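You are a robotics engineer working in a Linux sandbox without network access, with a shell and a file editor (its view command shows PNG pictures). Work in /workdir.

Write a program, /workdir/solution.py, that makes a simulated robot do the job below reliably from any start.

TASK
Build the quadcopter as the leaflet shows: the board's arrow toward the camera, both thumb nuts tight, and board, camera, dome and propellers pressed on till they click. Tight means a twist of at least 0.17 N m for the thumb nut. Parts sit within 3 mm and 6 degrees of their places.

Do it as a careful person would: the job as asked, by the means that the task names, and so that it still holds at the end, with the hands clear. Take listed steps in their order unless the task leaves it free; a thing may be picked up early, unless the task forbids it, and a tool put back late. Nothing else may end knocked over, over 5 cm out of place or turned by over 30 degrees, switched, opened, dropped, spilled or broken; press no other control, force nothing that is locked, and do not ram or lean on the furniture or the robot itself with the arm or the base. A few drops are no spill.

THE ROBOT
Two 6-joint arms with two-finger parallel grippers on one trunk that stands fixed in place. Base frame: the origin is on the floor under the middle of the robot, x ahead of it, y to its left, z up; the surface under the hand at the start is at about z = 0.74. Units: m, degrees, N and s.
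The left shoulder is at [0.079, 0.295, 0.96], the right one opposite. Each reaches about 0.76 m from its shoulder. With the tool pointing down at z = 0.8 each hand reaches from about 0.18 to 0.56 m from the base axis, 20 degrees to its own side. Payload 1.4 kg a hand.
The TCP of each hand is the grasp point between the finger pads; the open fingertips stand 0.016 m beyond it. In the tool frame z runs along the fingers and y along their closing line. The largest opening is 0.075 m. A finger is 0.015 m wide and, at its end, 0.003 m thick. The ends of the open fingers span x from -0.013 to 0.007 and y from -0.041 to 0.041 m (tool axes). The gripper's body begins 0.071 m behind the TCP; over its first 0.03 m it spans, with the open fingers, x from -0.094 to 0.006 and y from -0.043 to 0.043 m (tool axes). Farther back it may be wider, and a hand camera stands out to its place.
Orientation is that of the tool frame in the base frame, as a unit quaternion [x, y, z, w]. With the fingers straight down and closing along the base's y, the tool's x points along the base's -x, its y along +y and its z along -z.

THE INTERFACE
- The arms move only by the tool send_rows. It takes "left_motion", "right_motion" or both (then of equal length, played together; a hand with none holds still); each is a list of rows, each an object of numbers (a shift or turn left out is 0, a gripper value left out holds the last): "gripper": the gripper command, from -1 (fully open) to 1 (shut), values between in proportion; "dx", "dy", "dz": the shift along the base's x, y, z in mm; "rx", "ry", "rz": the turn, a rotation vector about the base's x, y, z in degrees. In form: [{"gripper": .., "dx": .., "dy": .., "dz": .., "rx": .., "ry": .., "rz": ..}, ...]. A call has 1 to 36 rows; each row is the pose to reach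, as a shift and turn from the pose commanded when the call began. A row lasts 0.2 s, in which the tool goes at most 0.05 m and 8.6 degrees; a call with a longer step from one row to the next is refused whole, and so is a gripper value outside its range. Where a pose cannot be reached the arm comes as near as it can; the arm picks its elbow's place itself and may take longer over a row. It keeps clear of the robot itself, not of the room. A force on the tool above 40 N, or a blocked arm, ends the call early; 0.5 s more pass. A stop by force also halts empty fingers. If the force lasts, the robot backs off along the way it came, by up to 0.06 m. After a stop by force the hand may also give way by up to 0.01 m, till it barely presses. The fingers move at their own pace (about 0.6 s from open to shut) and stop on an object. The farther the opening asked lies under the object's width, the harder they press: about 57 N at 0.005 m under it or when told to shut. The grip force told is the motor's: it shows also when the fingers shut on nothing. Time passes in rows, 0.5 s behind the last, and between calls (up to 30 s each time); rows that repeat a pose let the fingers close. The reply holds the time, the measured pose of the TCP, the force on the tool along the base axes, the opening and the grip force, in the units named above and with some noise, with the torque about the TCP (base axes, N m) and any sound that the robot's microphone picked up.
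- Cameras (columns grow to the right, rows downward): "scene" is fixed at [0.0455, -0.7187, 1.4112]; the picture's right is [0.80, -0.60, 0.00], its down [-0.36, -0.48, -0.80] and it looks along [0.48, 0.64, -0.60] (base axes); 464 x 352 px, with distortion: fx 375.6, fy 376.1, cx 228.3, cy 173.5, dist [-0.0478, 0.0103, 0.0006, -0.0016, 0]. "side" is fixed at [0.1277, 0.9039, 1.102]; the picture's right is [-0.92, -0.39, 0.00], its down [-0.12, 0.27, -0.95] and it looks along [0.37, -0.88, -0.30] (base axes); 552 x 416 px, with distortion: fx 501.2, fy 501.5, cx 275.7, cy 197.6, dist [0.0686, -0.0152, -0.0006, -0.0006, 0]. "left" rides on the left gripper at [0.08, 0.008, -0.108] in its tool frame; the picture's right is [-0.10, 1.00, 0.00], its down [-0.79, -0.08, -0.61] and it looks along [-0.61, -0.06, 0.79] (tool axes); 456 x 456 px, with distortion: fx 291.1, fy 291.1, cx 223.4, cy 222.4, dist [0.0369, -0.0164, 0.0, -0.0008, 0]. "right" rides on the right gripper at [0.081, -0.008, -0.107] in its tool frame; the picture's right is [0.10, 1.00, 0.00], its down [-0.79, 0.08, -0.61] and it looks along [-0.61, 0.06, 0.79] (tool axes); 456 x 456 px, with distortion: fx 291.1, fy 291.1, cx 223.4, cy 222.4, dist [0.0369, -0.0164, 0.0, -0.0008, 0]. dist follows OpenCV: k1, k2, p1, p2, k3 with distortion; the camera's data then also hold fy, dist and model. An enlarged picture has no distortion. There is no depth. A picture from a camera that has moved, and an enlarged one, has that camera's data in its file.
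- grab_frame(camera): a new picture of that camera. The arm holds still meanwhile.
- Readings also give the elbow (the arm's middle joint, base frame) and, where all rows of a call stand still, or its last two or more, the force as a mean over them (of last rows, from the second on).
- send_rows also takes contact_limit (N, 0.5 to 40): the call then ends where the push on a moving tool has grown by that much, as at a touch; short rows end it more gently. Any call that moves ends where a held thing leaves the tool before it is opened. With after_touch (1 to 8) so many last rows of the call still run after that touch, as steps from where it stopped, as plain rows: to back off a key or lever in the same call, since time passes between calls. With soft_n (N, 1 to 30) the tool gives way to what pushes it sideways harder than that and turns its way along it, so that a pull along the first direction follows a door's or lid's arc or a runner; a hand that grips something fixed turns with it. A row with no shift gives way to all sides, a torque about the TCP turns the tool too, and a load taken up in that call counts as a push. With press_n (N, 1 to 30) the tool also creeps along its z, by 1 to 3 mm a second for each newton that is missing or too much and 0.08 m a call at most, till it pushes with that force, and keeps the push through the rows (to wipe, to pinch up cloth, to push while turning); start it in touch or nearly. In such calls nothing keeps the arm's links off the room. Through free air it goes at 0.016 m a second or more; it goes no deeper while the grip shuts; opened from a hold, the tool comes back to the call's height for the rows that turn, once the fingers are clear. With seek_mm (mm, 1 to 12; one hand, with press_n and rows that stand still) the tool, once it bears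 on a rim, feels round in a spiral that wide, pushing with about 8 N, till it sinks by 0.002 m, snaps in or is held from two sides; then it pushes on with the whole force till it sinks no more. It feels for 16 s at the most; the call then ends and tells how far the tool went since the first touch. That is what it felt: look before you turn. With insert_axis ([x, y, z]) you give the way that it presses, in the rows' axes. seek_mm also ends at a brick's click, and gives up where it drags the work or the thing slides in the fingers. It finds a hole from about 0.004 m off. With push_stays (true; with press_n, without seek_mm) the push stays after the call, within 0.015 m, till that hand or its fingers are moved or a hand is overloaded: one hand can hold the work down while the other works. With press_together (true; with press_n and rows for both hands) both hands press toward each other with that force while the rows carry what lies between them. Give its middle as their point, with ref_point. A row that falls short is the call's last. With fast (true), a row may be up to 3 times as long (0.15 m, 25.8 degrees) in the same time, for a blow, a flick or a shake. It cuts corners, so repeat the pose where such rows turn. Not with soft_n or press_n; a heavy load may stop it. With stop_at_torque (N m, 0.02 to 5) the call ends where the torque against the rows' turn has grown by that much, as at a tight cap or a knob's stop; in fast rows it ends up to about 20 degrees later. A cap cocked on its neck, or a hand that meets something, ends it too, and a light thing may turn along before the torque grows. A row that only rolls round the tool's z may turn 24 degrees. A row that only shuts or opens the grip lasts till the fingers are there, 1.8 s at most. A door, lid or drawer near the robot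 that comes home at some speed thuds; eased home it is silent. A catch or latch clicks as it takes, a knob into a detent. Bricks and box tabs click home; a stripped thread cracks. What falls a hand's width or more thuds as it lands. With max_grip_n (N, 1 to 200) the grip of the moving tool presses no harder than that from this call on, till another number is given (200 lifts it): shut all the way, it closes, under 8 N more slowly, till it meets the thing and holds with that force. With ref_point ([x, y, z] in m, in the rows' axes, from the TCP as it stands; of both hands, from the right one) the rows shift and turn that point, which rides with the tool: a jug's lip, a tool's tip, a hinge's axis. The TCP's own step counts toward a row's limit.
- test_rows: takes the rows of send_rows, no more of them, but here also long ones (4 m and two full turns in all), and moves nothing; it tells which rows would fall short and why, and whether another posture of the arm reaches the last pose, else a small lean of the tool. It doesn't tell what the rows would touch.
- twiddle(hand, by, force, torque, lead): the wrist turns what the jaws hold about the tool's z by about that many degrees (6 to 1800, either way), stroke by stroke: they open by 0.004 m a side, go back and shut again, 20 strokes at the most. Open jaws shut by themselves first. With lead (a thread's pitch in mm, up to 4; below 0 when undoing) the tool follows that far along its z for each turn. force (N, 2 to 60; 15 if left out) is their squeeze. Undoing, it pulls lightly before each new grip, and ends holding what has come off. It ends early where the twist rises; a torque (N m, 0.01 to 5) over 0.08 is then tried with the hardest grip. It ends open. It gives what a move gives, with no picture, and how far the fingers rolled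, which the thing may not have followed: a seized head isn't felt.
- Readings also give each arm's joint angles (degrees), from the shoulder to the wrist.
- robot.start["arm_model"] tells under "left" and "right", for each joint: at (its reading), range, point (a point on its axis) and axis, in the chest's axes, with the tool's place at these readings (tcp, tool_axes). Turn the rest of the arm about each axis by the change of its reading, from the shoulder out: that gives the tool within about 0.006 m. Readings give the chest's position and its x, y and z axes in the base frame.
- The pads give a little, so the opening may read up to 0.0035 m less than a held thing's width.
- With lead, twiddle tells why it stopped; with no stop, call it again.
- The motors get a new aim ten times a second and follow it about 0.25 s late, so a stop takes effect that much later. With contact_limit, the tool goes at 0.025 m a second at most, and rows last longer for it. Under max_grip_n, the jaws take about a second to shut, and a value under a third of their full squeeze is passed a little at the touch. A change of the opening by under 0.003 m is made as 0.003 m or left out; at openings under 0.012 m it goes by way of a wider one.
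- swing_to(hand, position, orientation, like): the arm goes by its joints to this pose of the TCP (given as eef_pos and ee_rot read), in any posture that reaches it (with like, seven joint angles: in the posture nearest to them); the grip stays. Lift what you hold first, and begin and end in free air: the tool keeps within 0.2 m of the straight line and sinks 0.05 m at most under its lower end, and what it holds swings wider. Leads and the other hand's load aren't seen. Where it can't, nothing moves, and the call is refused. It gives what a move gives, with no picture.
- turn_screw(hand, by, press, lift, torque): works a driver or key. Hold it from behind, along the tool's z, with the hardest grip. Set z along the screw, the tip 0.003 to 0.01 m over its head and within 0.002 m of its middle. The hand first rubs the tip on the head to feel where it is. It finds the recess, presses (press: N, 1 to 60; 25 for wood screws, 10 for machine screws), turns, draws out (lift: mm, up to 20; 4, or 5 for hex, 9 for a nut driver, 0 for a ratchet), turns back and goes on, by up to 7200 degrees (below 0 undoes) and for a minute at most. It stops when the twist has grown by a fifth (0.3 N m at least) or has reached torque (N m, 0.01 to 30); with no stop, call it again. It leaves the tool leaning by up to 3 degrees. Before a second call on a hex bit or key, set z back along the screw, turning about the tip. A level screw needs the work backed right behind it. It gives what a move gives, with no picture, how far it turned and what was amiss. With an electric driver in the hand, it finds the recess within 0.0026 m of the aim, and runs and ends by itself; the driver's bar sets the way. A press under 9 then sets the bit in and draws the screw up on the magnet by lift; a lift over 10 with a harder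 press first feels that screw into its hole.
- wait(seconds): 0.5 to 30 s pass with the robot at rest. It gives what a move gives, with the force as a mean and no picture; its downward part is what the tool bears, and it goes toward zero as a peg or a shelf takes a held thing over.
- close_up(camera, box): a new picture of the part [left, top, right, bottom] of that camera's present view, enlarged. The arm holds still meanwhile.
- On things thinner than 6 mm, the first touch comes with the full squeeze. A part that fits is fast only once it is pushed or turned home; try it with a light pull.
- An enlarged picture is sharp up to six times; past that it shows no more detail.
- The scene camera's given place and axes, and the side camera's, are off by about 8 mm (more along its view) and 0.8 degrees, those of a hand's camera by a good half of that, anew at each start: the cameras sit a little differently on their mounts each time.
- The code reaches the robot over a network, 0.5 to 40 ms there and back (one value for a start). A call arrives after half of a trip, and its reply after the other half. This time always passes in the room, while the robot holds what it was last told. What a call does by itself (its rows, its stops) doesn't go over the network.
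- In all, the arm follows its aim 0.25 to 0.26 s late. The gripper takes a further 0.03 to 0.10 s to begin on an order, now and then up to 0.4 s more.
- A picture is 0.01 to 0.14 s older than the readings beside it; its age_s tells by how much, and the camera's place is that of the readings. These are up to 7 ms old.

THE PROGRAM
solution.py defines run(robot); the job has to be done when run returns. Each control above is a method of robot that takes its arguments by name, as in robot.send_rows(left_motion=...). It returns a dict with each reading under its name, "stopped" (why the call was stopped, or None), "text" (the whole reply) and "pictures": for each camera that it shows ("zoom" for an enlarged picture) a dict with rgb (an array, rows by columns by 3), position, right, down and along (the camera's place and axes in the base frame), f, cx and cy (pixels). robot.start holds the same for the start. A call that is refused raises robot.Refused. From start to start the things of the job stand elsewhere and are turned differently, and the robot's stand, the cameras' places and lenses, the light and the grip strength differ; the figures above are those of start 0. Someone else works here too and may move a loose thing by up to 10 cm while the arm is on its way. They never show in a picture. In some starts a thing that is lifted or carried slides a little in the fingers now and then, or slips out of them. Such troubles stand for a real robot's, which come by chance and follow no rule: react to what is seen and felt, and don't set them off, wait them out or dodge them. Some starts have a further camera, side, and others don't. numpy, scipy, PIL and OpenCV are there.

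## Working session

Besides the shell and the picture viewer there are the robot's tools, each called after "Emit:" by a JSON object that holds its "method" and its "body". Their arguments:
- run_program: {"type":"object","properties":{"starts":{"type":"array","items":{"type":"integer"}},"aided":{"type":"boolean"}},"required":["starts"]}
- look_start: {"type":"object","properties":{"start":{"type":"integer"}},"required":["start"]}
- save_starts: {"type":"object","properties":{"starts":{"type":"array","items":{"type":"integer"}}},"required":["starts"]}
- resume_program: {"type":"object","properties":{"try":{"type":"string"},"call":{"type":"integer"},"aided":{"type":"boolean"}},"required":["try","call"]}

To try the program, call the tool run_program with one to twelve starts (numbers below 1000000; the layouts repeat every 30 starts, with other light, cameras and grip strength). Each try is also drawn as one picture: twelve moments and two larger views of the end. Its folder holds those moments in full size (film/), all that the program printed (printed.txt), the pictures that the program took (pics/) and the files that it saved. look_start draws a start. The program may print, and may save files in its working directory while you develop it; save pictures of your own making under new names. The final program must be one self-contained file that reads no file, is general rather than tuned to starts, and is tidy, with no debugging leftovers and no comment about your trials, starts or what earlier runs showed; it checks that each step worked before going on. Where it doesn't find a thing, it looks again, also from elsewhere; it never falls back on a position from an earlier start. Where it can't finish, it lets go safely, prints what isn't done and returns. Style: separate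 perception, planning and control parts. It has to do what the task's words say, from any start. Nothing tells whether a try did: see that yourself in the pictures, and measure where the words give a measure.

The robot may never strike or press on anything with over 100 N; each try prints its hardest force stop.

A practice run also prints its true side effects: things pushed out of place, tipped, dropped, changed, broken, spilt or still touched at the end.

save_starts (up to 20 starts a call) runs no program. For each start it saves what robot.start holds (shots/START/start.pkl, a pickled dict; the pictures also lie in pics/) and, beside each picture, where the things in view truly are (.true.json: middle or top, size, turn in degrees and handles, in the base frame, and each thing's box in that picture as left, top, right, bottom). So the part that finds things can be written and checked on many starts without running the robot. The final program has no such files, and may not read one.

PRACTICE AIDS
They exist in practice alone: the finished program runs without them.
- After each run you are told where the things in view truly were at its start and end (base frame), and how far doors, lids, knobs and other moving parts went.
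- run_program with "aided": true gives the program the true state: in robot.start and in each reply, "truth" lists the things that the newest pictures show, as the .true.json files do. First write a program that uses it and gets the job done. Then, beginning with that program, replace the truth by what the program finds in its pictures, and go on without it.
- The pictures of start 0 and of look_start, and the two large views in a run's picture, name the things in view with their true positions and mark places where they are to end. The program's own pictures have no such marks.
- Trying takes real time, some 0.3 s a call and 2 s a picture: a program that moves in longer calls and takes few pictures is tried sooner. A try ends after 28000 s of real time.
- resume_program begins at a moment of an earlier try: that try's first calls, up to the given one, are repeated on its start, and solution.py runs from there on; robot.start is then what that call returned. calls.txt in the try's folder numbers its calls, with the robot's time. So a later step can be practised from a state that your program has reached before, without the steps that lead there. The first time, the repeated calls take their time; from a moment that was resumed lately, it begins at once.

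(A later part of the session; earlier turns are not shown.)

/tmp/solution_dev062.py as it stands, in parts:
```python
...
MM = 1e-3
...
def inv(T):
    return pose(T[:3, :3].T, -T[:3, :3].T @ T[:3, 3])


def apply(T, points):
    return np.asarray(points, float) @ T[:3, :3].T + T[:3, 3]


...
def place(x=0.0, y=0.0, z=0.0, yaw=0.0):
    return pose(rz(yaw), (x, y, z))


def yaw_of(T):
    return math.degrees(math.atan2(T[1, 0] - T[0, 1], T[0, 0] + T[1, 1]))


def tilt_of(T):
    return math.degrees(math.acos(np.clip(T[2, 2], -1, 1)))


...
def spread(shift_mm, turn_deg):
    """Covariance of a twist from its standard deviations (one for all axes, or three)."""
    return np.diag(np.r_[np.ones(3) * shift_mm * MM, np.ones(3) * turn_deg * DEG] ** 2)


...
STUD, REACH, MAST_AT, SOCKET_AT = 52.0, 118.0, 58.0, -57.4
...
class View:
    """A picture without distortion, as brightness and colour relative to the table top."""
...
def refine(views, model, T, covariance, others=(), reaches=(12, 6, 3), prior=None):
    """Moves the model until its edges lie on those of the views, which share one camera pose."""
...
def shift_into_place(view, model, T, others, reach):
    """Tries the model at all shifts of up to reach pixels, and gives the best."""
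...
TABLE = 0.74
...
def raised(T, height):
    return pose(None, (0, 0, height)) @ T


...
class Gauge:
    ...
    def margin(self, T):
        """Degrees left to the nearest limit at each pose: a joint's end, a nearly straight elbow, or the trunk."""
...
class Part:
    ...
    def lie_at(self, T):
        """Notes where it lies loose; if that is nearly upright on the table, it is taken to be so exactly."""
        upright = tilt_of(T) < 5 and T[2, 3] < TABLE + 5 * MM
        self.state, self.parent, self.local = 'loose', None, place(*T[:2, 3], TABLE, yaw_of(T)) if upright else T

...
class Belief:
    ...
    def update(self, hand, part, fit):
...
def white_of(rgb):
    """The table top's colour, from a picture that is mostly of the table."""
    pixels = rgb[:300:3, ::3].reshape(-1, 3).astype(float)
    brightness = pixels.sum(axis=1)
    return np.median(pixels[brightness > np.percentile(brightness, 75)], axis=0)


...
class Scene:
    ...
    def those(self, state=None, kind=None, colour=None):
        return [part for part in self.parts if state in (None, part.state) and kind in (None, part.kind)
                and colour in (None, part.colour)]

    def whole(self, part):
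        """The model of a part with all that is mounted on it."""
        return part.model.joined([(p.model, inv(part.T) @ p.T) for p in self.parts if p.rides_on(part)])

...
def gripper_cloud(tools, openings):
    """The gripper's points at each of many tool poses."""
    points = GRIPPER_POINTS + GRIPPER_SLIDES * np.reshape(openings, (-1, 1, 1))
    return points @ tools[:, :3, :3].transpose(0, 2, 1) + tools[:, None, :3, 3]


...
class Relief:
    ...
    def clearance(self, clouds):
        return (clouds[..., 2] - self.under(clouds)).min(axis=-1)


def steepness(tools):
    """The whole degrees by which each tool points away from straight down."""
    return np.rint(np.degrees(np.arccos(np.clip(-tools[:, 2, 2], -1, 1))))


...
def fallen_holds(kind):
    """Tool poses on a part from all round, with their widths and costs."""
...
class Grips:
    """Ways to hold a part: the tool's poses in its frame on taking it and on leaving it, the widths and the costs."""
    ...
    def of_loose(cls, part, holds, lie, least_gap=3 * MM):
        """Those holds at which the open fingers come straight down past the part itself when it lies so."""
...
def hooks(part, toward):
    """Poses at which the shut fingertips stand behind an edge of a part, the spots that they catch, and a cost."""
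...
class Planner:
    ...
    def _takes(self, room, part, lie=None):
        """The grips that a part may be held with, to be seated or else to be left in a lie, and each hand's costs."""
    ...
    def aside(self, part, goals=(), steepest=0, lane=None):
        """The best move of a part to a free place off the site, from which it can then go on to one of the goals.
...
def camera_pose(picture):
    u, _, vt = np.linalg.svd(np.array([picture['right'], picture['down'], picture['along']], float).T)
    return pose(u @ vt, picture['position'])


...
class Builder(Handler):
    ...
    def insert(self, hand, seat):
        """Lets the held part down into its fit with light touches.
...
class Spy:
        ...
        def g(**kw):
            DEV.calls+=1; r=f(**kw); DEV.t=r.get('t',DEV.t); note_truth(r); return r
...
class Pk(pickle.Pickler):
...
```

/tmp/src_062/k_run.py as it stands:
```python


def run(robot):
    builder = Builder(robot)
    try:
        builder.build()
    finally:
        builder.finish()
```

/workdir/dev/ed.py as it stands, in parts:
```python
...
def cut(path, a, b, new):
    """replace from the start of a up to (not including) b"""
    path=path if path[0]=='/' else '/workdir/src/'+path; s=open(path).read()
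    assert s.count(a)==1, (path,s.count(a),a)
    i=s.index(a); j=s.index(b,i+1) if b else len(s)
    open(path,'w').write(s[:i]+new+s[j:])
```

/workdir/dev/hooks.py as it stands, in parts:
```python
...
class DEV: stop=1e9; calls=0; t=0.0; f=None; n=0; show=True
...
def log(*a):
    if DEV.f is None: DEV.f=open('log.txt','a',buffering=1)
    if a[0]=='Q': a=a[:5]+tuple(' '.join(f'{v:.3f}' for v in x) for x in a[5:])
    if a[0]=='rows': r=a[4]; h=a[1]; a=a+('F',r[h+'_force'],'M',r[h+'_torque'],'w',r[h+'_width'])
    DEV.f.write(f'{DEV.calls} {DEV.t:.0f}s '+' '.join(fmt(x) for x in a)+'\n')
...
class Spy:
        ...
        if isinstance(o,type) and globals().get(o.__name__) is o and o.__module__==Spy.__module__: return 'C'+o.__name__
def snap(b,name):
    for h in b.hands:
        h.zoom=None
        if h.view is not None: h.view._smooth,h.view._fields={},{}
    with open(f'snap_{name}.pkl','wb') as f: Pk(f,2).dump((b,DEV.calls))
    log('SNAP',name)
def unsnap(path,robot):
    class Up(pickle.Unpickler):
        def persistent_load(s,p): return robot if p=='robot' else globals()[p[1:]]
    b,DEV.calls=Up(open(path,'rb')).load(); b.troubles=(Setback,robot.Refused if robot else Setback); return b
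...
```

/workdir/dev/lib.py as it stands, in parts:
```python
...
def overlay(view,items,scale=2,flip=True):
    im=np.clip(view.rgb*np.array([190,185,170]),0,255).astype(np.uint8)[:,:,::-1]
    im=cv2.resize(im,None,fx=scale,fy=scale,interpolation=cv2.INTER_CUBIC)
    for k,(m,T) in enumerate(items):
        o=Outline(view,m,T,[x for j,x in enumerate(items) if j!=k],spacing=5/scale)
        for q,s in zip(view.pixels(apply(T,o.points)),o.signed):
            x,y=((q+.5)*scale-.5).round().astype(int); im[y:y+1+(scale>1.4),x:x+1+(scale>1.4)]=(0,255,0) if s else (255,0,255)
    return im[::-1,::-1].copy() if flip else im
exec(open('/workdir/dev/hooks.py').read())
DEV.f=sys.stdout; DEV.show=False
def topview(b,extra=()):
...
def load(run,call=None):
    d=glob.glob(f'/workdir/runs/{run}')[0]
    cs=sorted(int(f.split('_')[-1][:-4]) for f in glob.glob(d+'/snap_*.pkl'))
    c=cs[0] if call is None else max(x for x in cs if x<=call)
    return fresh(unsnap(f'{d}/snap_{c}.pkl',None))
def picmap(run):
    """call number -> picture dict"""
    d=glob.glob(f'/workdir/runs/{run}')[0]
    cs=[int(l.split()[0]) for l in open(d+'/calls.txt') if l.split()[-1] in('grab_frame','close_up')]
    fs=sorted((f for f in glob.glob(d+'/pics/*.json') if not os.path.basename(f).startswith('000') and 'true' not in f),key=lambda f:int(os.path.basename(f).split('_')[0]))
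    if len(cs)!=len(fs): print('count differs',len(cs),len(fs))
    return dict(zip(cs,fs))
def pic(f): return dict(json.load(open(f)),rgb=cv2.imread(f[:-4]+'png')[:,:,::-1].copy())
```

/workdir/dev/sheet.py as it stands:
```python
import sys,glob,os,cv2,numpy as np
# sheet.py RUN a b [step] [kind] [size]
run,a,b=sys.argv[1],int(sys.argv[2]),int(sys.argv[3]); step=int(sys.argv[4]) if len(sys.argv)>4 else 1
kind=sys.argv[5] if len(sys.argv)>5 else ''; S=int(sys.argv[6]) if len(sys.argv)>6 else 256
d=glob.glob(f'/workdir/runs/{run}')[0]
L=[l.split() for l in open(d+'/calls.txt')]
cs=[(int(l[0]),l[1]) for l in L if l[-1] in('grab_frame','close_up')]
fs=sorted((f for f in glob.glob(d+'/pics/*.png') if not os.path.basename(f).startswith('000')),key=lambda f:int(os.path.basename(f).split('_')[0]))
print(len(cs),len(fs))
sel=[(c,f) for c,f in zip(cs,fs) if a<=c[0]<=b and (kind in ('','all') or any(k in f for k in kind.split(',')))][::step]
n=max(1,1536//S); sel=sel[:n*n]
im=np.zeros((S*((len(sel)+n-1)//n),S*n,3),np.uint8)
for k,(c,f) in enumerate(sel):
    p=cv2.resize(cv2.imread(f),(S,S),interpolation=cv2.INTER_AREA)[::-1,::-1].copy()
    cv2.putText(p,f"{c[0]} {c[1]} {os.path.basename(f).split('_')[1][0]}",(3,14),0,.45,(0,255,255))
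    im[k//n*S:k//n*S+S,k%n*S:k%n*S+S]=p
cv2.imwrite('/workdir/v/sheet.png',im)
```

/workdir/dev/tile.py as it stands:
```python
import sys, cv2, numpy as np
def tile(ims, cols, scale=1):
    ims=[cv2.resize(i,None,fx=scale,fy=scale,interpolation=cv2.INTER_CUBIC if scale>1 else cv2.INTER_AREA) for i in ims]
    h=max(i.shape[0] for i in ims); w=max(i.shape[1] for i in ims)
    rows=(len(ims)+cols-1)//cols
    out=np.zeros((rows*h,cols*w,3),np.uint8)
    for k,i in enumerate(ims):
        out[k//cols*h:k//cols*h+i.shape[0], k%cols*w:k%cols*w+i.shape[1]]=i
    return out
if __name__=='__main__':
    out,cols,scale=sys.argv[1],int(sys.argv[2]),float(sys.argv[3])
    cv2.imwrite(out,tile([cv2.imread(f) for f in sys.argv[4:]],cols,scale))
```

View /workdir/v/sheet.png

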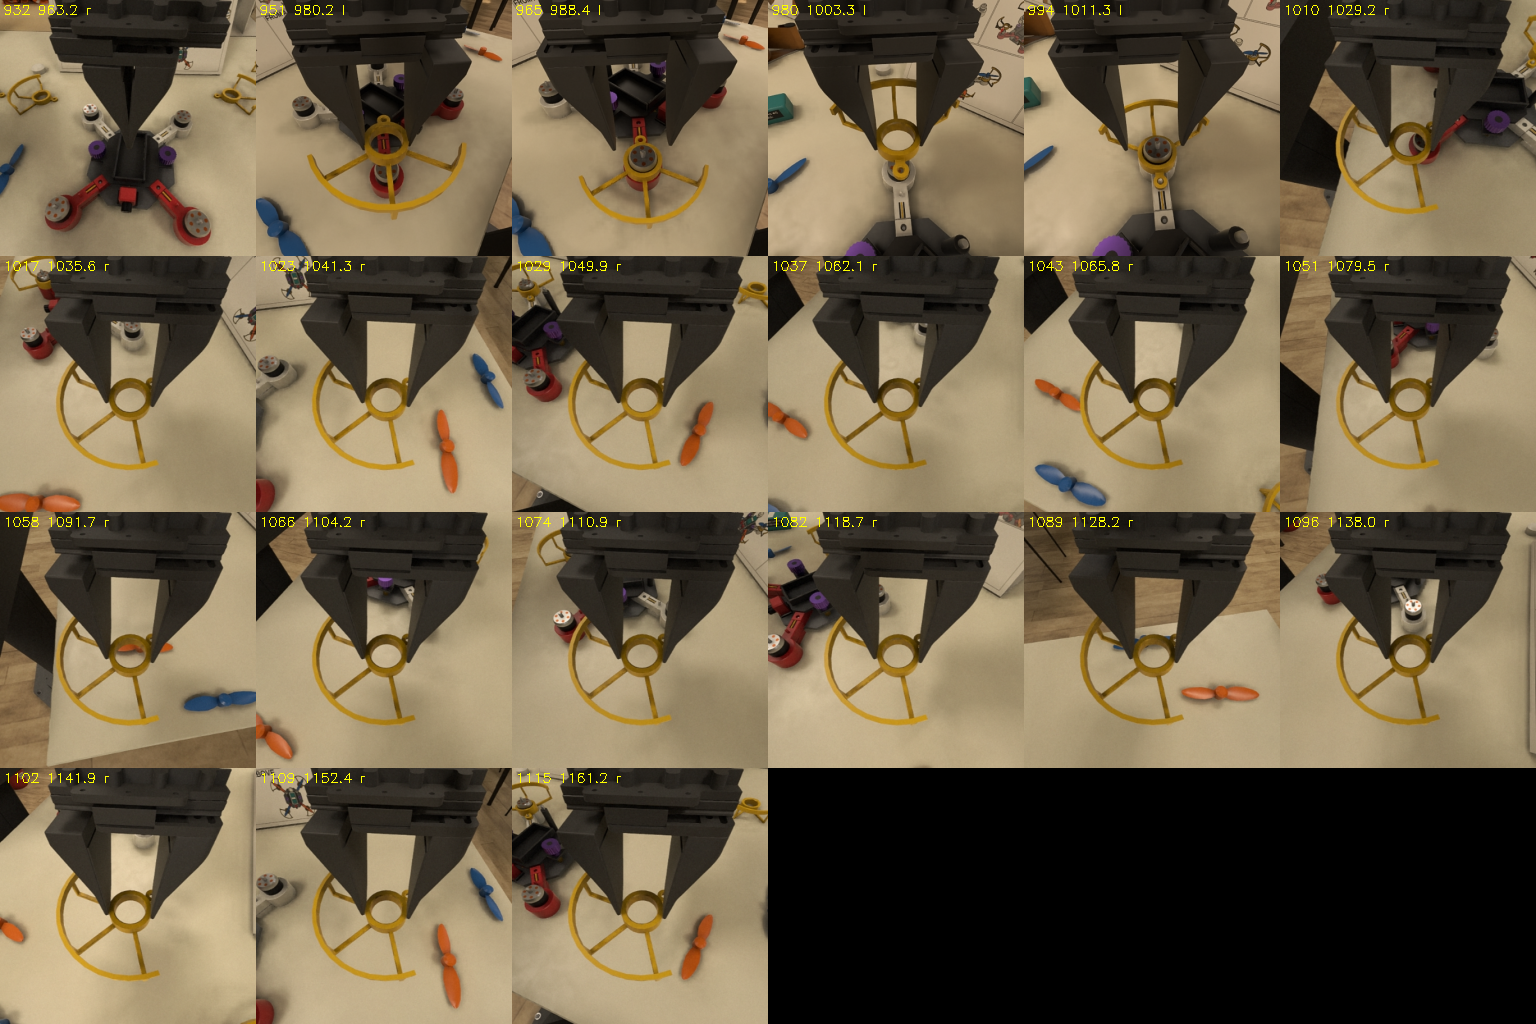

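```bash
cd /workdir && sed -n 215,262p src/h_plan.py; cat dev/x_drop.py; cat dev/simplan.py; cat dev/ed.py; cat dev/final.py; cat dev/slips.py
```

```text
class Room:
    """Rates tool poses by the arm's reach and by how near the gripper comes to things.

    A move that is under way is judged more leniently than one that is being chosen.
    """

    def __init__(self, bodies, unknown, under_way=False):
        self.relief, self.unknown = Relief.of_table(bodies), unknown
        self.margins = [self.relief.grown(by * MM) for by in (2, 6, 10)]
        self.least_gap, self.least_margin = (-0.5 * MM, -2.5) if under_way else (2 * MM, 0)

    def costs(self, hand, tools, openings):
        """The cost of coming straight down to each pose; infinite where that can't be done."""
        tools, openings = tools.reshape(-1, 4, 4), np.broadcast_to(openings, tools.shape[:-2]).ravel()
        margin = np.minimum(hand.gauge.margin(tools), hand.gauge.margin(raised(tools, 0.07)))
        costs, within = np.full(len(tools), np.inf), np.nonzero(margin > self.least_margin)[0]
        clouds = gripper_cloud(tools[within], openings[within])
        tight = [relief.clearance(clouds) < self.least_gap for relief in self.margins]
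        trunk = np.any((clouds[..., 0] < 0.15) & (np.abs(clouds[..., 1]) < 0.2), axis=1)
        unknown = np.mean(clouds[..., 2] < self.unknown.under(clouds), axis=1)
        roll = np.abs(hand.linkage.solve(tools[within])[:, 5])
        costs[within] = np.where(tight[0] | trunk, np.inf, 2.5 * tight[1] + tight[2] + 8 * np.sqrt(unknown)
                                 + 0.15 * np.maximum(12 - margin[within], 0) + (roll / 110) ** 2)
        return costs


class Move:
    """Which hand takes which part with which grip, and the pose that it brings it to.

    A move with a seat mounts the part there; one with a stroke rakes it over the table by that shift of the hand.
    """

    def __init__(self, cost, hand, part, tool, width, goal, stroke=None):
        self.cost, self.hand, self.part, self.tool, self.width, self.goal = cost, hand, part, tool, width, goal
        self.seat, self.stroke = None, stroke


def footprint(part, lie):
    """Points that cover the outline of a part from above when it lies so."""
    own = Relief([(part.model, lie)], (-0.12, -0.12), (0.24, 0.24), 1 * MM, -1.0)
    return np.unique(np.rint((np.argwhere(own.heights > 0) * own.cell + own.corner) / (4 * MM)), axis=0) * 4 * MM


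def hooks(part, toward):
    """Poses at which the shut fingertips stand behind an edge of a part, the spots that they catch, and a cost."""
    own, heading = Relief.of_table([(part.model, part.T)]), math.degrees(math.atan2(-toward[1], -toward[0]))
    own.heights = np.maximum(own.heights, TABLE + 0.5 * MM)
def run(robot):
    b=Builder(Spy(robot)); b.survey(); P=b.planner; P.choose_site(); sc=b.scene
    rng=np.random.default_rng(int(abs(sc.hub.T[0,3]*1e5))); checkpoint(b)
    kinds=['arm','arm']+list(rng.permutation(['nut','prop','battery','dome','camera','board','guard'])[:3]); rng.shuffle(kinds)
    for kind in kinds:
        ps=[p for p in sc.those('loose',kind) if not p.askew]; rng.shuffle(ps)
        m=next(filter(None,(P.aside(p) for p in ps)),None)
        if m is None: continue
        h,p=m.hand,m.part; story=[]
        try:
            b.take(m)
            for _ in range(40):
                a=rng.uniform(0,6.28); T=pose(turn(np.array([np.cos(a),np.sin(a),0])*rng.uniform(20,45)*DEG*(.3 if kind=='guard' else 1))@h.T[:3,:3],h.T[:3,3])
                T=raised(T,.045-b.lowest(h,T))
                if h.gauge.margin(T)>5 and h.gauge.margin(raised(T,.05))>5 and P.room(p).margins[1].clearance(gripper_cloud(T[None],.07))[0]>0.003: 
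                    h.line(raised(T,.05)); h.line(T); break
            h.set_opening(h.opening+.02)
        except b.troubles as e: story.append(f'!{e}')
        log('DROPPED',p); c0=DEV.calls; shaken=True
        for n in range(8):
            try:
                if shaken: shaken=False; b.recover()
                if not any(q.state=='held' or q.askew or (q.state=='unseen' and not q.sought) for q in sc.parts): break
                if not sc.those('unseen') and not sc.those('held') and not P.clear([q for q in sc.parts if q.askew]): story.append('NOPLAN'); break
                b.advance(); story.append(' '.join(f'{q.kind}:{tilt_of(q.T):.0f}/{(q.T[2,3]-TABLE)/MM:.0f}' for q in sc.parts if q.askew) or 'ok')
            except b.troubles as e: story.append(f'!{e}'); log('SETBACK',e); shaken=True
            checkpoint(b,shaken)
        print(p,c0,DEV.calls,story,'LEFT:',[str(q) for q in sc.parts if q.askew or q.state=='unseen'])
        if any(q.askew or q.state!='loose' for q in sc.parts): break
    b.left_to_do=lambda:[]
    b.finish()
exec(open('/workdir/dev/lib.py').read())
def nudge(b,p,rng):
    P=b.planner; rel=P.room(p).relief.grown(.004)
    for _ in range(30):
        a=rng.uniform(0,6.28); T=pose(None,np.array([np.cos(a),np.sin(a),0])*rng.uniform(.04,.1))@p.T; f=apply(T,np.c_[footprint(p,p.lies[0]),np.zeros(len(footprint(p,p.lies[0])))])
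        if rel.under(f).max()<TABLE and P.unknown.under(f).max()<TABLE and min(length((h.linkage.foot-T[:3,3])[:2]) for h in b.hands)<max(.62,min(length((h.linkage.foot-p.T[:3,3])[:2]) for h in b.hands)): p.local=T; return True
def simulate(run,call=None,pics=None,quiet=False,seed=None):
    rng=np.random.default_rng(seed); done=set()
    b=load(run,call)
    if run.startswith('041') and call is None: remap(b,'/workdir/runs/'+run)
    P=b.planner; sc=b.scene; out=[]; n=0; t0=time.time()
    for p in sc.those('unseen'): p.state='loose'; p.local=place(.33,-.48,TABLE,0)
    while b.left_to_do() and n<90:
        seats=b.left_to_do()[0]; n+=1
        placed=next((s for s in seats if s.part),None)
        if placed:
            if placed.kind=='nut':
                hand=b.hands[0] if placed.T[1,3]>sc.hub.T[1,3] else b.hands[1]
                if P.steadying(b.other(hand),placed.part.T[:3,3]) is None: out.append('NOHOLD')
                if not [h for h in range(180,-181,-5) if hand.gauge.margin(on_nut(placed.part,h))>4]: out.append('NOHEAD')
            placed.done=True; continue
        m=P.next_move(seats)
        if m is None:
            out.append(f'STUCK {seats[0]}'); 
            if pics is not None: pics.append(topview(b))
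            break
        if seed is not None and id(m.part) not in done and rng.random()<.25:
            done.add(id(m.part))
            if nudge(b,m.part,rng): out.append('~'+m.part.kind); continue
        p=m.part; tilt=180-tilt_of(m.tool)
        if m.stroke is not None:
            out.append(f'RAKE {p.kind} c{m.cost:.0f} t{tilt:.0f} L{length(m.stroke)*1e3:.0f} turn{yaw_of(inv(p.T)@m.goal):.0f}')
            if pics is not None: pics.append(topview(b,[(p.model,m.goal),(gripper_model(0),p.T@m.tool)]))
        elif not m.seat: out.append(f'{p.kind}>{tilt:.0f}')
        elif m.cost>7: out.append(f'{p.kind}!{m.cost:.0f}')
        if m.seat:
            s=m.seat; s.turn_like(m.goal); s.part=p; s.done=p.kind!='nut'; p.state='mounted'; p.parent=s.parent; p.local=s.local
        else: p.local=m.goal
    print(run,n,(P.site[:2,3]*1000).round(),f'{time.time()-t0:.0f}s',' '.join(out),flush=True); return b
if __name__=='__main__':
    pics=[]
    for r in sys.argv[2:]: simulate(r,pics=pics,seed=(int(os.environ['SEED'])*1000+int(r.split('start')[1])) if 'SEED' in os.environ else None)
    for i,p in enumerate(pics): cv2.imwrite(f'/tmp/sp_{sys.argv[1]}_{i}.png',p)
def sub(path, a, b):
    path=path if path[0]=='/' else '/workdir/src/'+path; s=open(path).read()
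    assert s.count(a)==1, (path,s.count(a),a)
    open(path,'w').write(s.replace(a,b))
def cut(path, a, b, new):
    """replace from the start of a up to (not including) b"""
    path=path if path[0]=='/' else '/workdir/src/'+path; s=open(path).read()
    assert s.count(a)==1, (path,s.count(a),a)
    i=s.index(a); j=s.index(b,i+1) if b else len(s)
    open(path,'w').write(s[:i]+new+s[j:])
"""Builds the tidy solution (no dev hooks) and lints it. usage: final.py [out]"""
import glob,re,sys,ast,builtins,collections
out=sys.argv[1] if len(sys.argv)>1 else '/tmp/final.py'
text='\n\n\n'.join(open(f).read().strip('\n') for f in sorted(glob.glob('/workdir/src/*.py')))+'\n'
text=''.join(l for l in text.splitlines(True) if not re.match(r'\s+(log|show|checkpoint)\(',l))
text=re.sub(r"(# =+\n)\n(class |def )",r"\1\n\n\2",text)
open(out,'w').write(text); tree=ast.parse(text); L=text.split('\n'); print(len(L),'lines')
for i,l in enumerate(L,1):
    if len(l)>120 or l!=l.rstrip(): print('LONG',i,len(l),l.strip()[:70])
loads=collections.Counter(); stores=set()
for n in ast.walk(tree):
    if isinstance(n,ast.Name): (loads.update([n.id]) if isinstance(n.ctx,ast.Load) else stores.add(n.id))
    elif isinstance(n,ast.Attribute): (loads.update([n.attr]) if isinstance(n.ctx,ast.Load) else stores.add('.'+n.attr))
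    elif isinstance(n,(ast.FunctionDef,ast.ClassDef)): stores.add(n.name)
    elif isinstance(n,ast.arg): stores.add(n.arg)
    elif isinstance(n,ast.alias): stores.add((n.asname or n.name).split('.')[0])
    elif isinstance(n,ast.ExceptHandler) and n.name: stores.add(n.name)
print('unused',sorted(s for s in stores if not loads[s.lstrip('.')] and not s.startswith('_')))
print('undefined',sorted({n.id for n in ast.walk(tree) if isinstance(n,ast.Name) and n.id not in stores and not hasattr(builtins,n.id)}))
for f in ast.walk(tree):
    if isinstance(f,ast.FunctionDef):
        ld={n.id for n in ast.walk(f) if isinstance(n,ast.Name) and isinstance(n.ctx,ast.Load)}
        st={n.id for n in ast.walk(f) if isinstance(n,ast.Name) and isinstance(n.ctx,ast.Store)}|{a.arg for a in f.args.args}
        if st-ld-{'_','self','cls'}: print('unused local',f.name,st-ld-{'_','self','cls'})
import sys,re,glob
for d in sorted(glob.glob('/workdir/runs/'+sys.argv[1]+'*')):
    out=[]
    for l in open(d+'/log.txt'):
        m=re.match(r'(\d+) \d+s held (\w+ \w+) ([\d.]+) ([\d.]+) \[(.*?)\] free ([\d.]+) \[(.*?)\]',l)
        if m:
            a,f=float(m[3]),float(m[6]); v=[float(x) for x in m[7].split()]
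            if f>max(.5,a+.06) and (max(map(abs,v[:3]))>4 or max(map(abs,v[3:]))>5): out.append(f"{m[1]}:{m[2].split()[1]}({max(map(abs,v[:3])):.0f}mm,{max(v[3:],key=abs):.0f}°)")
        if 'left the tool' in l: out.append(l.split()[0]+':LEFT')
    print(d.split('/')[-1],' '.join(out))
```

```bash
cd /workdir && cat src/e_kin.py; python3 dev/sheet.py 063_start264 1000 1016 1 all 384; sed -n 1000,1022p runs/063_start264/calls.txt | tr '\n' ';'
```

```text
# ======================================================================================
# Perception: where the arms truly are
# ======================================================================================

HANDS = ('left', 'right')
TABLE = 0.74
DOWN = np.diag([-1.0, 1.0, -1.0])


def aimed(position, heading, tilt=0.0):
    """A tool pose with the camera behind the fingers as seen along heading, and the fingers tilted that way."""
    return pose(rz(heading) @ ry(-tilt) @ DOWN, position)


def raised(T, height):
    return pose(None, (0, 0, height)) @ T


class Linkage:
    """One arm as yaw, shoulder, elbow, wrist pitch, wrist lean and roll, all in degrees."""

    def __init__(self, model, chest):
        points, tcp = np.array(model['point']) + chest, np.array(model['tcp']) + chest
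        axes, at = np.array(model['tool_axes']), model['at']
        self.foot = np.r_[points[0, :2], points[1, 2]]
        self.inset = length(points[1, :2] - points[0, :2])
        self.upper, self.fore = length(points[3] - points[1]), length(points[4] - points[3])
        self.crook = at[1] + at[3] - math.degrees(math.acos((points[4, 2] - points[3, 2]) / self.fore))
        self.neck = length(np.cross(points[5] - points[4], model['axis'][5]))
        wrist = points[5] + np.dot(points[4] - points[5], model['axis'][5]) * np.array(model['axis'][5])
        self.wrist = axes @ (wrist - tcp) * (1, 0, 1)

    def frames(self, q):
        """The pose of the TCP, and a point and the axis of each joint."""
        R = rz(q[0])
        p = self.foot + R[:, 0] * self.inset
        joints = [(self.foot, R[:, 2])]
        for angle, link in ((q[1], self.upper), (q[1] + q[2] - self.crook, self.fore), (q[1] + q[2] + q[3], self.neck)):
            joints.append((p, R[:, 1]))
            p = p + (R @ ry(angle))[:, 2] * link
        R = R @ ry(q[1] + q[2] + q[3])
        joints.append((p, R[:, 0]))
        R = R @ rx(q[4])
        joints.append((p, R[:, 2]))
        R = R @ rz(q[5])
        return pose(R, p - R @ self.wrist), np.array(joints)

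    def solve(self, T):
        """Joint angles for a pose of the TCP, or for an array of poses; out of reach the elbow is straight."""
        R = T[..., :3, :3]
        wrist = T[..., :3, 3] + R @ self.wrist - self.foot
        yaw = np.arctan2(wrist[..., 1], wrist[..., 0])
        c, s = np.cos(yaw)[..., None], np.sin(yaw)[..., None]
        ahead, across = c * R[..., 0, :] + s * R[..., 1, :], c * R[..., 1, :] - s * R[..., 0, :]
        pitch = np.arctan2(ahead[..., 2], R[..., 2, 2]) % (2 * math.pi)
        out = np.hypot(wrist[..., 0], wrist[..., 1]) - self.inset - self.neck * np.sin(pitch)
        up = wrist[..., 2] - self.neck * np.cos(pitch)
        cosine = np.clip((out ** 2 + up ** 2 - self.upper ** 2 - self.fore ** 2) / (2 * self.upper * self.fore), -1, 1)
        bend = np.arccos(cosine)
        shoulder = np.arctan2(out, up) - np.arctan2(self.fore * np.sin(bend), self.upper + self.fore * cosine)
        elbow = bend + self.crook * DEG
        lean, roll = -np.arcsin(np.clip(across[..., 2], -1, 1)), np.arctan2(across[..., 0], across[..., 1])
        return np.degrees(np.stack([yaw, shoulder, elbow, pitch - shoulder - elbow, lean, roll], axis=-1))

    def loads(self, q):
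        """Gravity's torque on each joint (N m)."""
        T, joints = self.frames(q)
        masses = [(joints[2, 0], 1.0, 1), (joints[3, 0], 0.8, 2), (joints[4, 0], 0.4, 3),
                  (apply(T, (-0.03, 0, -0.1)), 0.9, 5)]
        torques = np.zeros(6)
        for centre, mass, last in masses:
            levers, axes = centre - joints[:last + 1, 0], joints[:last + 1, 1]
            torques[:last + 1] += 9.81 * mass * (levers[:, 0] * axes[:, 1] - levers[:, 1] * axes[:, 0])
        return torques


class Gauge:
    """Maps between an arm's readings and its true pose, given an estimate of its errors.

    The errors are: its foot's pose, the zeros of five joints, the sag of four, the tool's pose, and the passing play.
    """

    FOOT, ZEROS, SAG, TOOL, PLAY = slice(0, 6), slice(6, 11), slice(11, 15), slice(15, 21), slice(21, 27)
    USUAL = np.r_[np.zeros(11), np.array([0.03, 0.05, 0.37, 1.05]) * DEG, np.zeros(12)]
    DOUBT = np.r_[np.array([12, 12, 7]) * MM, np.array([1, 1, 1, 1, 1, 3, 3, 3, 0.05, 0.07, 0.15, 0.3]) * DEG,
                  np.full(3, 1.5 * MM), np.full(3, 0.5 * DEG), np.full(3, 0.5 * MM), np.full(3, 0.1 * DEG)]

    def __init__(self, linkage):
        self.linkage, self.error = linkage, self.USUAL.copy()

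    def _ends(self):
        foot = pose(None, self.linkage.foot)
        return foot @ twist(self.error[self.FOOT]) @ inv(foot), twist(self.error[self.TOOL] + self.error[self.PLAY])

    def _sag(self, loads):
        return np.r_[0, self.error[self.SAG] * loads[1:5], 0] / DEG

    def _zeros(self):
        return np.r_[0, self.error[self.ZEROS]] / DEG

    def truly(self, q):
        """The true pose at the read joint angles, and its twist (tool frame) for each error."""
        loads, (foot, tool) = self.linkage.loads(q), self._ends()
        T, joints = self.linkage.frames(q + self._zeros() + self._sag(loads))
        turns = np.c_[np.cross(joints[:, 1], T[:3, 3] - joints[:, 0]) @ T[:3, :3], joints[:, 1] @ T[:3, :3]].T
        slopes = np.hstack([adjoint(inv(T) @ pose(None, self.linkage.foot)), turns[:, 1:], turns[:, 1:5] * loads[1:5],
                            np.eye(6), np.eye(6)])
        return foot @ T @ tool, slopes

    def _solve(self, T):
        foot, tool = self._ends()
        return self.linkage.solve(inv(foot) @ T @ inv(tool))

    def joints(self, T):
        """The joint angles to be read when the tool truly is at T."""
        q = self._solve(T) - self._zeros()
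        return q - self._sag(self.linkage.loads(q))

    def margin(self, T):
        """Degrees left to the nearest limit at each pose: a joint's end, a nearly straight elbow, or the trunk."""
        true = self._solve(T)
        q = true - self._zeros()
        return np.min([np.minimum(true[..., 2], q[..., 2]) - self.linkage.crook - 20, 168 - q[..., 2], q[..., 1] + 35,
                       86 - np.abs(q[..., 3]), 75 - np.abs(q[..., 4]), 115 - np.abs(q[..., 5]),
                       33 + q[..., 0] * np.sign(self.linkage.foot[1]) / 2], axis=0)
429 429
1000 1021.2 s grab_frame;1001 1021.4 s close_up;1002 1022.4 s send_rows;1003 1022.4 s close_up;1004 1023.6 s send_rows;1005 1024.6 s send_rows;1006 1025.7 s send_rows;1007 1025.8 s close_up;1008 1028.2 s send_rows;1009 1029.2 s wait;1010 1029.2 s grab_frame;1011 1029.7 s close_up;1012 1032.2 s send_rows;1013 1033.2 s wait;1014 1033.2 s grab_frame;1015 1033.3 s close_up;1016 1035.6 s send_rows;1017 1035.6 s grab_frame;1018 1035.7 s close_up;1019 1039.4 s send_rows;1020 1039.4 s grab_frame;1021 1039.5 s close_up;1022 1041.3 s send_rows;
```

View /workdir/v/sheet.png

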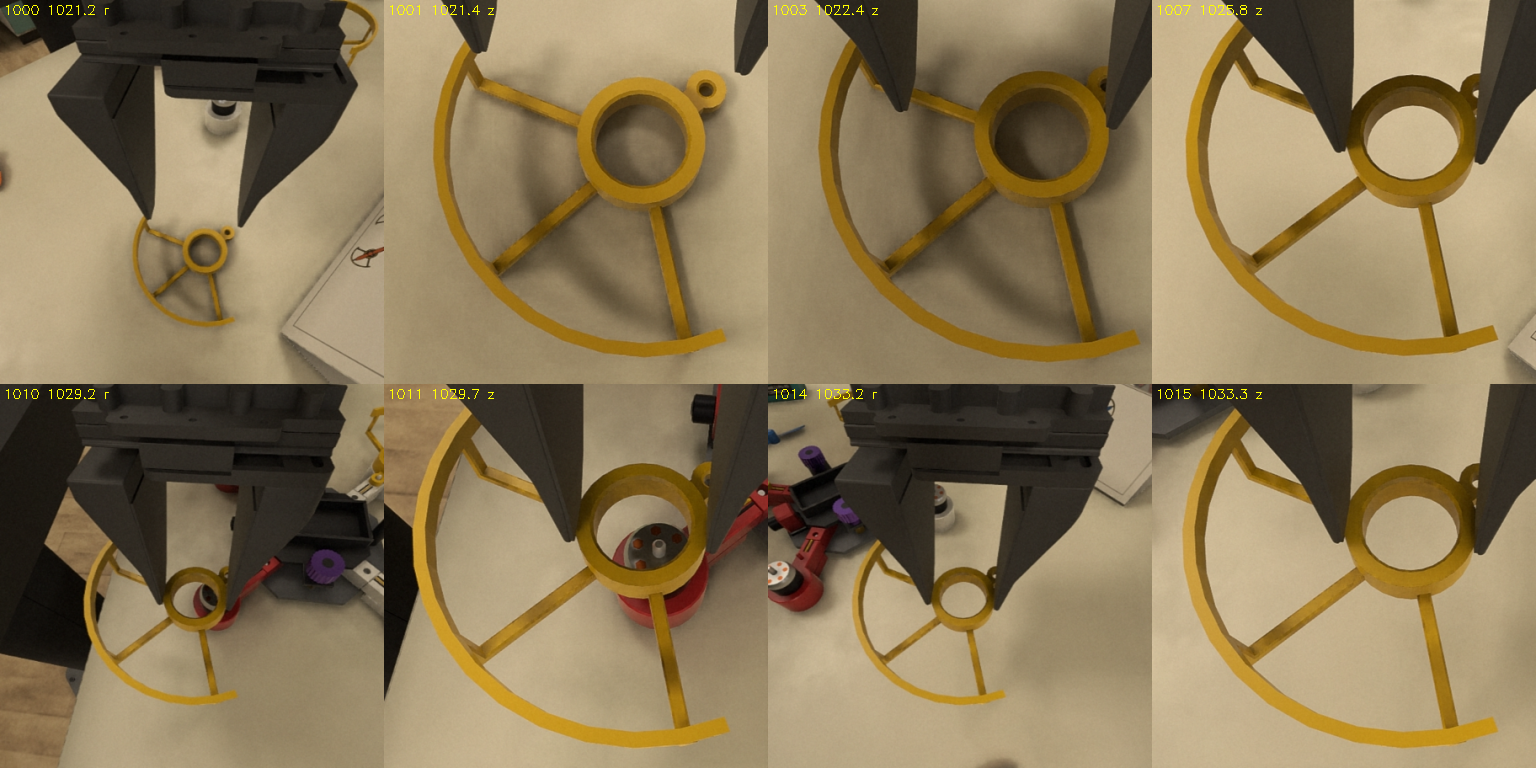

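```bash
cd /workdir; ls -d runs/*_start{23,53,83,113,143,173,203,233} 2>/dev/null; for d in runs/0{48,51,53,62}_*; do echo -n "$(basename $d):$(( ${d##*start} % 30 )) "; done; grep -E "MOVE|SNAP|mount|take " runs/053_start233/log.txt | head -60
```

```text
runs/035_start83
runs/037_start83
runs/038_start113
runs/042_start143
runs/044_start173
runs/045_start203
runs/046_start233
runs/047_start203
048_start178:28 048_start179:29 048_start181:1 048_start182:2 048_start183:3 048_start184:4 048_start185:5 048_start188:8 048_start189:9 048_start190:10 048_start191:11 048_start192:12 051_start202:22 051_start206:26 051_start207:27 051_start208:28 051_start209:29 051_start210:0 051_start211:1 051_start212:2 051_start213:3 051_start214:4 051_start215:5 051_start216:6 053_start229:19 053_start230:20 053_start231:21 053_start232:22 053_start234:24 053_start235:25 053_start236:26 053_start237:27 053_start238:28 053_start239:29 053_start247:7 053_start256:16 062_start240:0 062_start241:1 062_start242:2 062_start243:3 062_start244:4 062_start245:5 062_start246:6 062_start248:8 062_start249:9 062_start250:10 062_start251:11 062_start252:12 grep: runs/053_start233/log.txt: No such file or directory
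```

```bash
cd /workdir && grep -n -E "^\s+(log|show|checkpoint)\(" src/j_job.py src/i_hand.py src/h_plan.py src/k_run.py; sed -n 1,60p runs/053_start233/log.txt | cut -c1-200 | head -20; df -h /workdir | tail -1
```

```text
src/j_job.py:59:            log('take error', twist_of(inv(goal) @ hand.T) / U)
src/j_job.py:156:        log('RAKED', part, part.state, before[:2, 3] * 100, yaw_of(before), part.T[:2, 3] * 100, yaw_of(part.T), move.goal[:2, 3] * 100, yaw_of(move.goal))
src/j_job.py:165:        log('gripped', part, hand.opening / MM, move.width / MM)
src/j_job.py:213:        log('DOWN', self.lowest(hand, hand.T) / MM)
src/j_job.py:311:            log('HOVER', part, twist_of(inv(seat.T) @ part.T) / U, aside / MM)
src/j_job.py:315:                log('TAP', aim / MM, twist_of(inv(seat.T) @ part.T) / U)
src/j_job.py:321:            log('SEEN', part, twist_of(inv(seat.T) @ part.T) / U)
src/j_job.py:339:                log('PRESS', force, hand.clicked, hand.reply[hand.name + '_force'], twist_of(inv(seat.T) @ hand.held.T) / U if hand.held else '')
src/j_job.py:343:            log('SHOVE', hand.clicked, twist_of(inv(seat.T) @ hand.held.T) / U if hand.held else '')
src/j_job.py:389:        log('HOLD', twist_of(inv(hub.T @ local) @ hand.T) / U)
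src/j_job.py:426:        log('BEAR', (holder.T - hub.T @ holding_down(holder, apply(twin.local, (0, 0, 21 * MM))))[:3, 3] / MM, holder.reply[holder.name + '_force'])
src/j_job.py:438:            log('FRAME', off[2] / MM, hub.T[:2, 3] / MM, yaw_of(hub.T), 'holder', (holder.T - hub.T @ holding_down(holder, apply(twin.local, (0, 0, 21 * MM))))[:3, 3] / MM, hand.reply[holder.name + '_force'], truth_asides())
src/j_job.py:473:            log('TURN', heading, running, excess[-1], hand.opening / MM, twist_of(inv(on_nut(nut, heading)) @ hand.T) / U)
src/j_job.py:488:        log('ARMS', hand.name, yaw_of(hub.T), np.array([seat.off[1] for seat in self.arms]) / MM, truth_asides())
src/j_job.py:514:            log('CENTRE', hand.name, arm, seat.off[1] / MM, twist_of(inv(seat.T @ move.tool) @ hand.T) / U)
src/j_job.py:519:        log('SHUT', hand.opening / MM, twist_of(inv(seat.T @ move.tool) @ hand.T) / U)
src/j_job.py:562:            log('MOVE', move.part, move.hand.name, move.cost, 'tilt', 180 - tilt_of(move.tool), move.part.T[:2, 3] * 100, move.goal[:2, 3] * 100, yaw_of(move.goal), 'seat' if move.seat else 'aside')
src/j_job.py:604:                log('SETBACK', trouble)
src/j_job.py:606:            checkpoint(self, shaken)
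src/i_hand.py:86:        log('rows', self.name, len(rows), options, reply)
src/i_hand.py:120:        log('Q', self.name, free, self.in_step, self.held is not None, before, self.angles, lead, self.bias, self.friction)
/dev/vda        252G   70G   12G  87% /sed: can't read runs/053_start233/log.txt: No such file or directory
```

```bash
cd /workdir && du -sm runs/063_* | awk '{s+=$1} END {print s" MB in 063"}'; du -sm runs/062_* | awk '{s+=$1} END {print s" MB in 062"}'; du -sm runs | tail -1; du -sm /tmp | tail -1; grep -E " MOVE " runs/046_start233/log.txt | cut -c1-150 | head -24
```

```text
2166 MB in 063
9205 MB in 062
69772	runs
14	/tmp
266 168s MOVE purple nut left 0.44 tilt 0.00 [39.62  0.53] [45. 18.] 0.00 aside
357 226s MOVE purple nut right 1.61 tilt 0.00 [34.7  -0.65] [ 45. -22.] 0.00 aside
384 250s MOVE white dome right 2.24 tilt 16.00 [45.45  0.65] [ 41. -28.] 0.00 aside
430 282s MOVE grey hub right 2.67 tilt 32.00 [ 53.06 -12.42] [41.5 -2. ] -90.00 aside
488 318s MOVE red arm left 2.33 tilt 0.00 [52.8   7.65] [55. 16.] -30.00 aside
579 378s MOVE red arm right 1.58 tilt 0.00 [ 38.29 -19.68] [ 35. -26.] -120.00 aside
646 424s MOVE red camera left 3.27 tilt 0.00 [33.93 10.94] [39. 18.] 180.00 aside
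729 477s MOVE red camera left 0.50 tilt 0.00 [39.03 18.08] [35.45 -2.3 ] -89.78 seat
860 574s MOVE green board left 0.39 tilt 0.00 [40.61 12.17] [41.21 -2.32] -89.88 seat
997 664s MOVE purple nut right 0.67 tilt 0.00 [ 47.27 -14.93] [ 45. -22.] 0.00 aside
1069 713s MOVE teal battery right 14.46 tilt 58.00 [66.9  -4.55] [62.81 -6.77] 57.63 aside
1128 758s MOVE teal battery right 11.82 tilt 52.00 [65.34 -5.22] [62.33 -7.03] 54.58 aside
1186 800s MOVE teal battery left 8.54 tilt 48.00 [63.51 -6.26] [39. 16.] 30.00 aside
1278 861s MOVE yellow guard right 9.47 tilt 46.00 [ 70.84 -45.51] [ 65.05 -43.89] -155.39 aside
1320 897s MOVE red arm right 0.56 tilt 0.00 [ 34.98 -26.18] [ 32.77 -10.64] -134.84 seat
1365 927s MOVE white arm left 1.46 tilt 8.00 [39.65 24.98] [49.45  6.14] 45.02 seat
1531 1026s MOVE white arm right 2.29 tilt 16.00 [ 53.27 -45.78] [ 49.47 -10.52] -44.80 seat
1622 1085s MOVE red arm left 4.26 tilt 0.00 [54.88 16.12] [32.73  6.1 ] 135.18 seat
1759 1172s MOVE black plate right 2.36 tilt 8.00 [ 53.89 -29.68] [41.07 -2.21] 90.07 seat
1866 1241s MOVE purple nut left 0.05 tilt 0.00 [44.82 18.13] [41.04  3.02] -30.00 seat
2366 1644s MOVE teal battery left 0.16 tilt 0.00 [39.05 16.12] [41. 18.] 60.00 aside
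2458 1704s MOVE purple nut right 0.30 tilt 0.00 [ 44.99 -22.09] [40.88 -6.52] 84.79 seat
2931 2097s MOVE yellow guard left 7.83 tilt 48.00 [62.77  8.68] [ 47. -24.] -30.00 aside
3025 2158s MOVE yellow guard right 2.66 tilt 16.00 [ 46.9  -23.96] [ 48.79 -10.49] -49.94 seatdu: cannot read directory '/tmp/bash_tool_7d29c23e-899e-49b0-9b79-cc2f8e783447': Permission denied
```

```bash
cd /workdir && find runs -name 'snap_*.pkl' -printf '%s\n' | awk '{s+=$1;n++} END {print "snaps",n,s/1e9" GB"}'; find runs -maxdepth 2 -name 'o[0-9]*.jpg' -printf '%s\n' | awk '{s+=$1;n++} END {print "overlays",n,s/1e9" GB"}'; find runs -path '*/pics/*' -type f -printf '%s\n' | awk '{s+=$1;n++} END {print "pics",n,s/1e9" GB"}'; ls -la runs/062_start240/snap_*.pkl | head -3
```

```text
snaps 2759 50.8331 GB
overlays 38160 2.78689 GB
pics 134364 18.129 GB
-rw-r--r-- 1 agent agent 18562418 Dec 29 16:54 runs/062_start240/snap_1011.pkl
-rw-r--r-- 1 agent agent 18422544 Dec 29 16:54 runs/062_start240/snap_1040.pkl
-rw-r--r-- 1 agent agent 18810464 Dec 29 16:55 runs/062_start240/snap_1069.pkl
```

```bash
cd /workdir && for d in runs/0*; do n=$(basename $d); r=$((10#${n:0:3})); if [ $r -le 45 ] || [ $r -eq 47 ] || { [ $r -ge 54 ] && [ $r -le 61 ]; }; then rm -f $d/snap_*.pkl $d/o[0-9]*.jpg; fi; done; df -h /workdir | tail -1
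cat > /tmp/cs.py <<'EOF'
exec(open('/workdir/dev/lib.py').read())
b=load('062_start240',700)
import io
def size(o):
    f=io.BytesIO(); Pk(f,2).dump(o); return len(f.getvalue())/1e6
print([ (h.name,size(h.view)) for h in b.hands], size([g[2] for g in b.scene.glimpses]), len(b.scene.glimpses), size(b.planner.grips), size(b.planner.unknown))
EOF
python3 /tmp/cs.py
```

```text
/dev/vda        252G   57G   25G  70% /
[('left', 6.85746), ('right', 6.929715)] 2.912009 14 0.793352 0.333754
```

```bash
cd /workdir && python3 - <<'EOF'
import sys; sys.path.insert(0,'dev')
from ed import *
cut('/workdir/dev/hooks.py',"def snap(b,name):","def unsnap(","""def snap(b,name):
    keep=[h.view for h in b.hands]; b.scene.glimpses=[]
    for h in b.hands:
        h.zoom=None
        if h.view is not None: h.view=copy.copy(h.view); h.view._smooth,h.view._fields,h.view.rgb,h.view.features={},{},None,None
    with open(f'snap_{name}.pkl','wb') as f: Pk(f,2).dump((b,DEV.calls))
    for h,v in zip(b.hands,keep): h.view=v
    log('SNAP',name)
""")
EOF
cat > /tmp/cs.py <<'EOF'
exec(open('/workdir/dev/lib.py').read())
DEV.f=open('/dev/null','w')
R=Spy.__new__(Spy); R.__dict__.update(Refused=Setback,_r=None)
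for f in sorted(glob.glob('/workdir/runs/*/snap_*.pkl')):
    if os.path.getsize(f)<5e6: continue
    try:
        b=unsnap(f,R); b.troubles=None; os.chdir(os.path.dirname(f)); snap(b,f.split('_')[-1][:-4])
    except Exception as e: print(f,repr(e)[:100])
EOF
time python3 /tmp/cs.py | tail -5; df -h /workdir | tail -1; ls -la runs/062_start240/snap_*.pkl | head -2
```

```text
/dev/vda        252G   26G   56G  32% /
-rw-r--r-- 1 agent agent 1806710 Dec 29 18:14 runs/062_start240/snap_1011.pkl
-rw-r--r-- 1 agent agent 1804526 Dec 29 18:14 runs/062_start240/snap_1040.pkl
real	2m36.153s
user	1m39.031s
sys	0m11.470s
```

```bash
cd /workdir && cat > /tmp/r263.py <<'EOF'
exec(open('/workdir/dev/lib.py').read())
pm=picmap('063_start263')
b=load('046_start233',1366); sc=b.scene; P=b.planner; hub=sc.hub
p=pic(pm[549]); white=white_of(pic(pm[533])['rgb']); v=View(p,white); cam=camera_pose(p); z=View(pic(pm[550]),white)
hub.local=place(.412,-.019,TABLE,-90)
for s in b.arms:
    s.local=place(yaw=round(yaw_of(s.local)/45)*45)@place(REACH*MM)
    if s.colour=='red' and not s.part:
        q=sc.those('loose','arm','red')[0]; s.part=q; s.done=True; q.state='mounted'; q.parent=hub; q.local=s.local
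m=sc.whole(hub); T=shift_into_place(v,m,inv(cam)@hub.T,[],40).T; f=refine([v],m,T,spread(10,5),[],(12,8,5,3)); print('hub',f.score)
cam=hub.T@inv(f.T); arm=sc.those('loose','arm','white')[0]
best=[]
for lie in arm.lies[1:-1]:
  for yaw in (35,45,55):
    for dz in (0,.005):
      T0=place(.479,-.005,TABLE+dz,yaw)@lie; T0[:2,3]+=np.array([.479,-.005])-apply(T0,(-.033,0,.025))[:2]
      T=shift_into_place(v,arm.model,inv(cam)@T0,[],20).T; g=refine([z],arm.model,T,spread(8,10),[(m,f.T)],(24,16,12,8,5,3)); best.append(g)
g=max(best,key=lambda g:g.score); arm.lie_at(cam@g.T); print(g.score,arm.T[:3,3],tilt_of(arm.T),arm.T[:3,:3],arm.middle)
cv2.imwrite('v/a.png',overlay(z,[(m,f.T),(arm.model,g.T)],2))
def put(part,x,y,yaw): part.local=place(x,y,TABLE,yaw)
put(sc.those('loose','plate')[0],.547,-.285,0); put(sc.those('loose','battery')[0],.576,.166,-90)
b.troubles=None; pickle_ok=os.chdir('/tmp'); snap(b,'263'); os.chdir('/workdir')
cv2.imwrite('v/b.png',topview(b))
room=P.room(arm)
for k,lie in enumerate(arm.lies):
    g0=Grips.of_loose(arm,fallen_holds('arm'),arm.T,5*MM); gr,takes=P._takes(room,arm,lie)
    print(k,len(g0.picks),len(gr.picks),[(h.name,np.isfinite(c).sum()) for h,c in takes.items()])
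print(P.aside(arm))
for h in b.hands:
    tools=arm.T@g0.picks; mg=np.minimum(h.gauge.margin(tools),h.gauge.margin(raised(tools,.07)))
    cl=room.margins[0].clearance(gripper_cloud(tools,g0.widths+.012))
    for i in np.nonzero(mg>-5)[0]: print(h.name,g0.widths[i],steepness(tools)[i],round(mg[i]),round(cl[i]*1000))
EOF
python3 /tmp/r263.py
```

```text
hub 0.752356626692902
0.78717147354589 [0.48 0.04 0.76] 88.5701611667471 [[ 0.7  -0.04  0.71]
 [ 0.71 -0.01 -0.7 ]
 [ 0.04  1.    0.02]] [ 0.48 -0.    0.76]
1365 0s SNAP 263
0 29 108 [('left', np.int64(0)), ('right', np.int64(0))]
1 29 240 [('left', np.int64(0)), ('right', np.int64(0))]
2 29 0 [('left', np.int64(0)), ('right', np.int64(0))]
3 29 11 [('left', np.int64(0)), ('right', np.int64(0))]
None
left 0.024399999999999998 52.0 9 -51
left 0.024399999999999998 42.0 10 -50
left 0.024399999999999998 3.0 12 -54
left 0.024399999999999998 12.0 11 -54
left 0.024399999999999998 22.0 9 -53
left 0.024399999999999998 32.0 8 -55
left 0.024399999999999998 42.0 6 -56
left 0.024399999999999998 52.0 6 -57
left 0.024399999999999998 28.0 6 -52
left 0.024399999999999998 18.0 11 -53
left 0.024399999999999998 8.0 14 -54
right 0.024399999999999998 52.0 16 -51
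right 0.024399999999999998 42.0 16 -50
```

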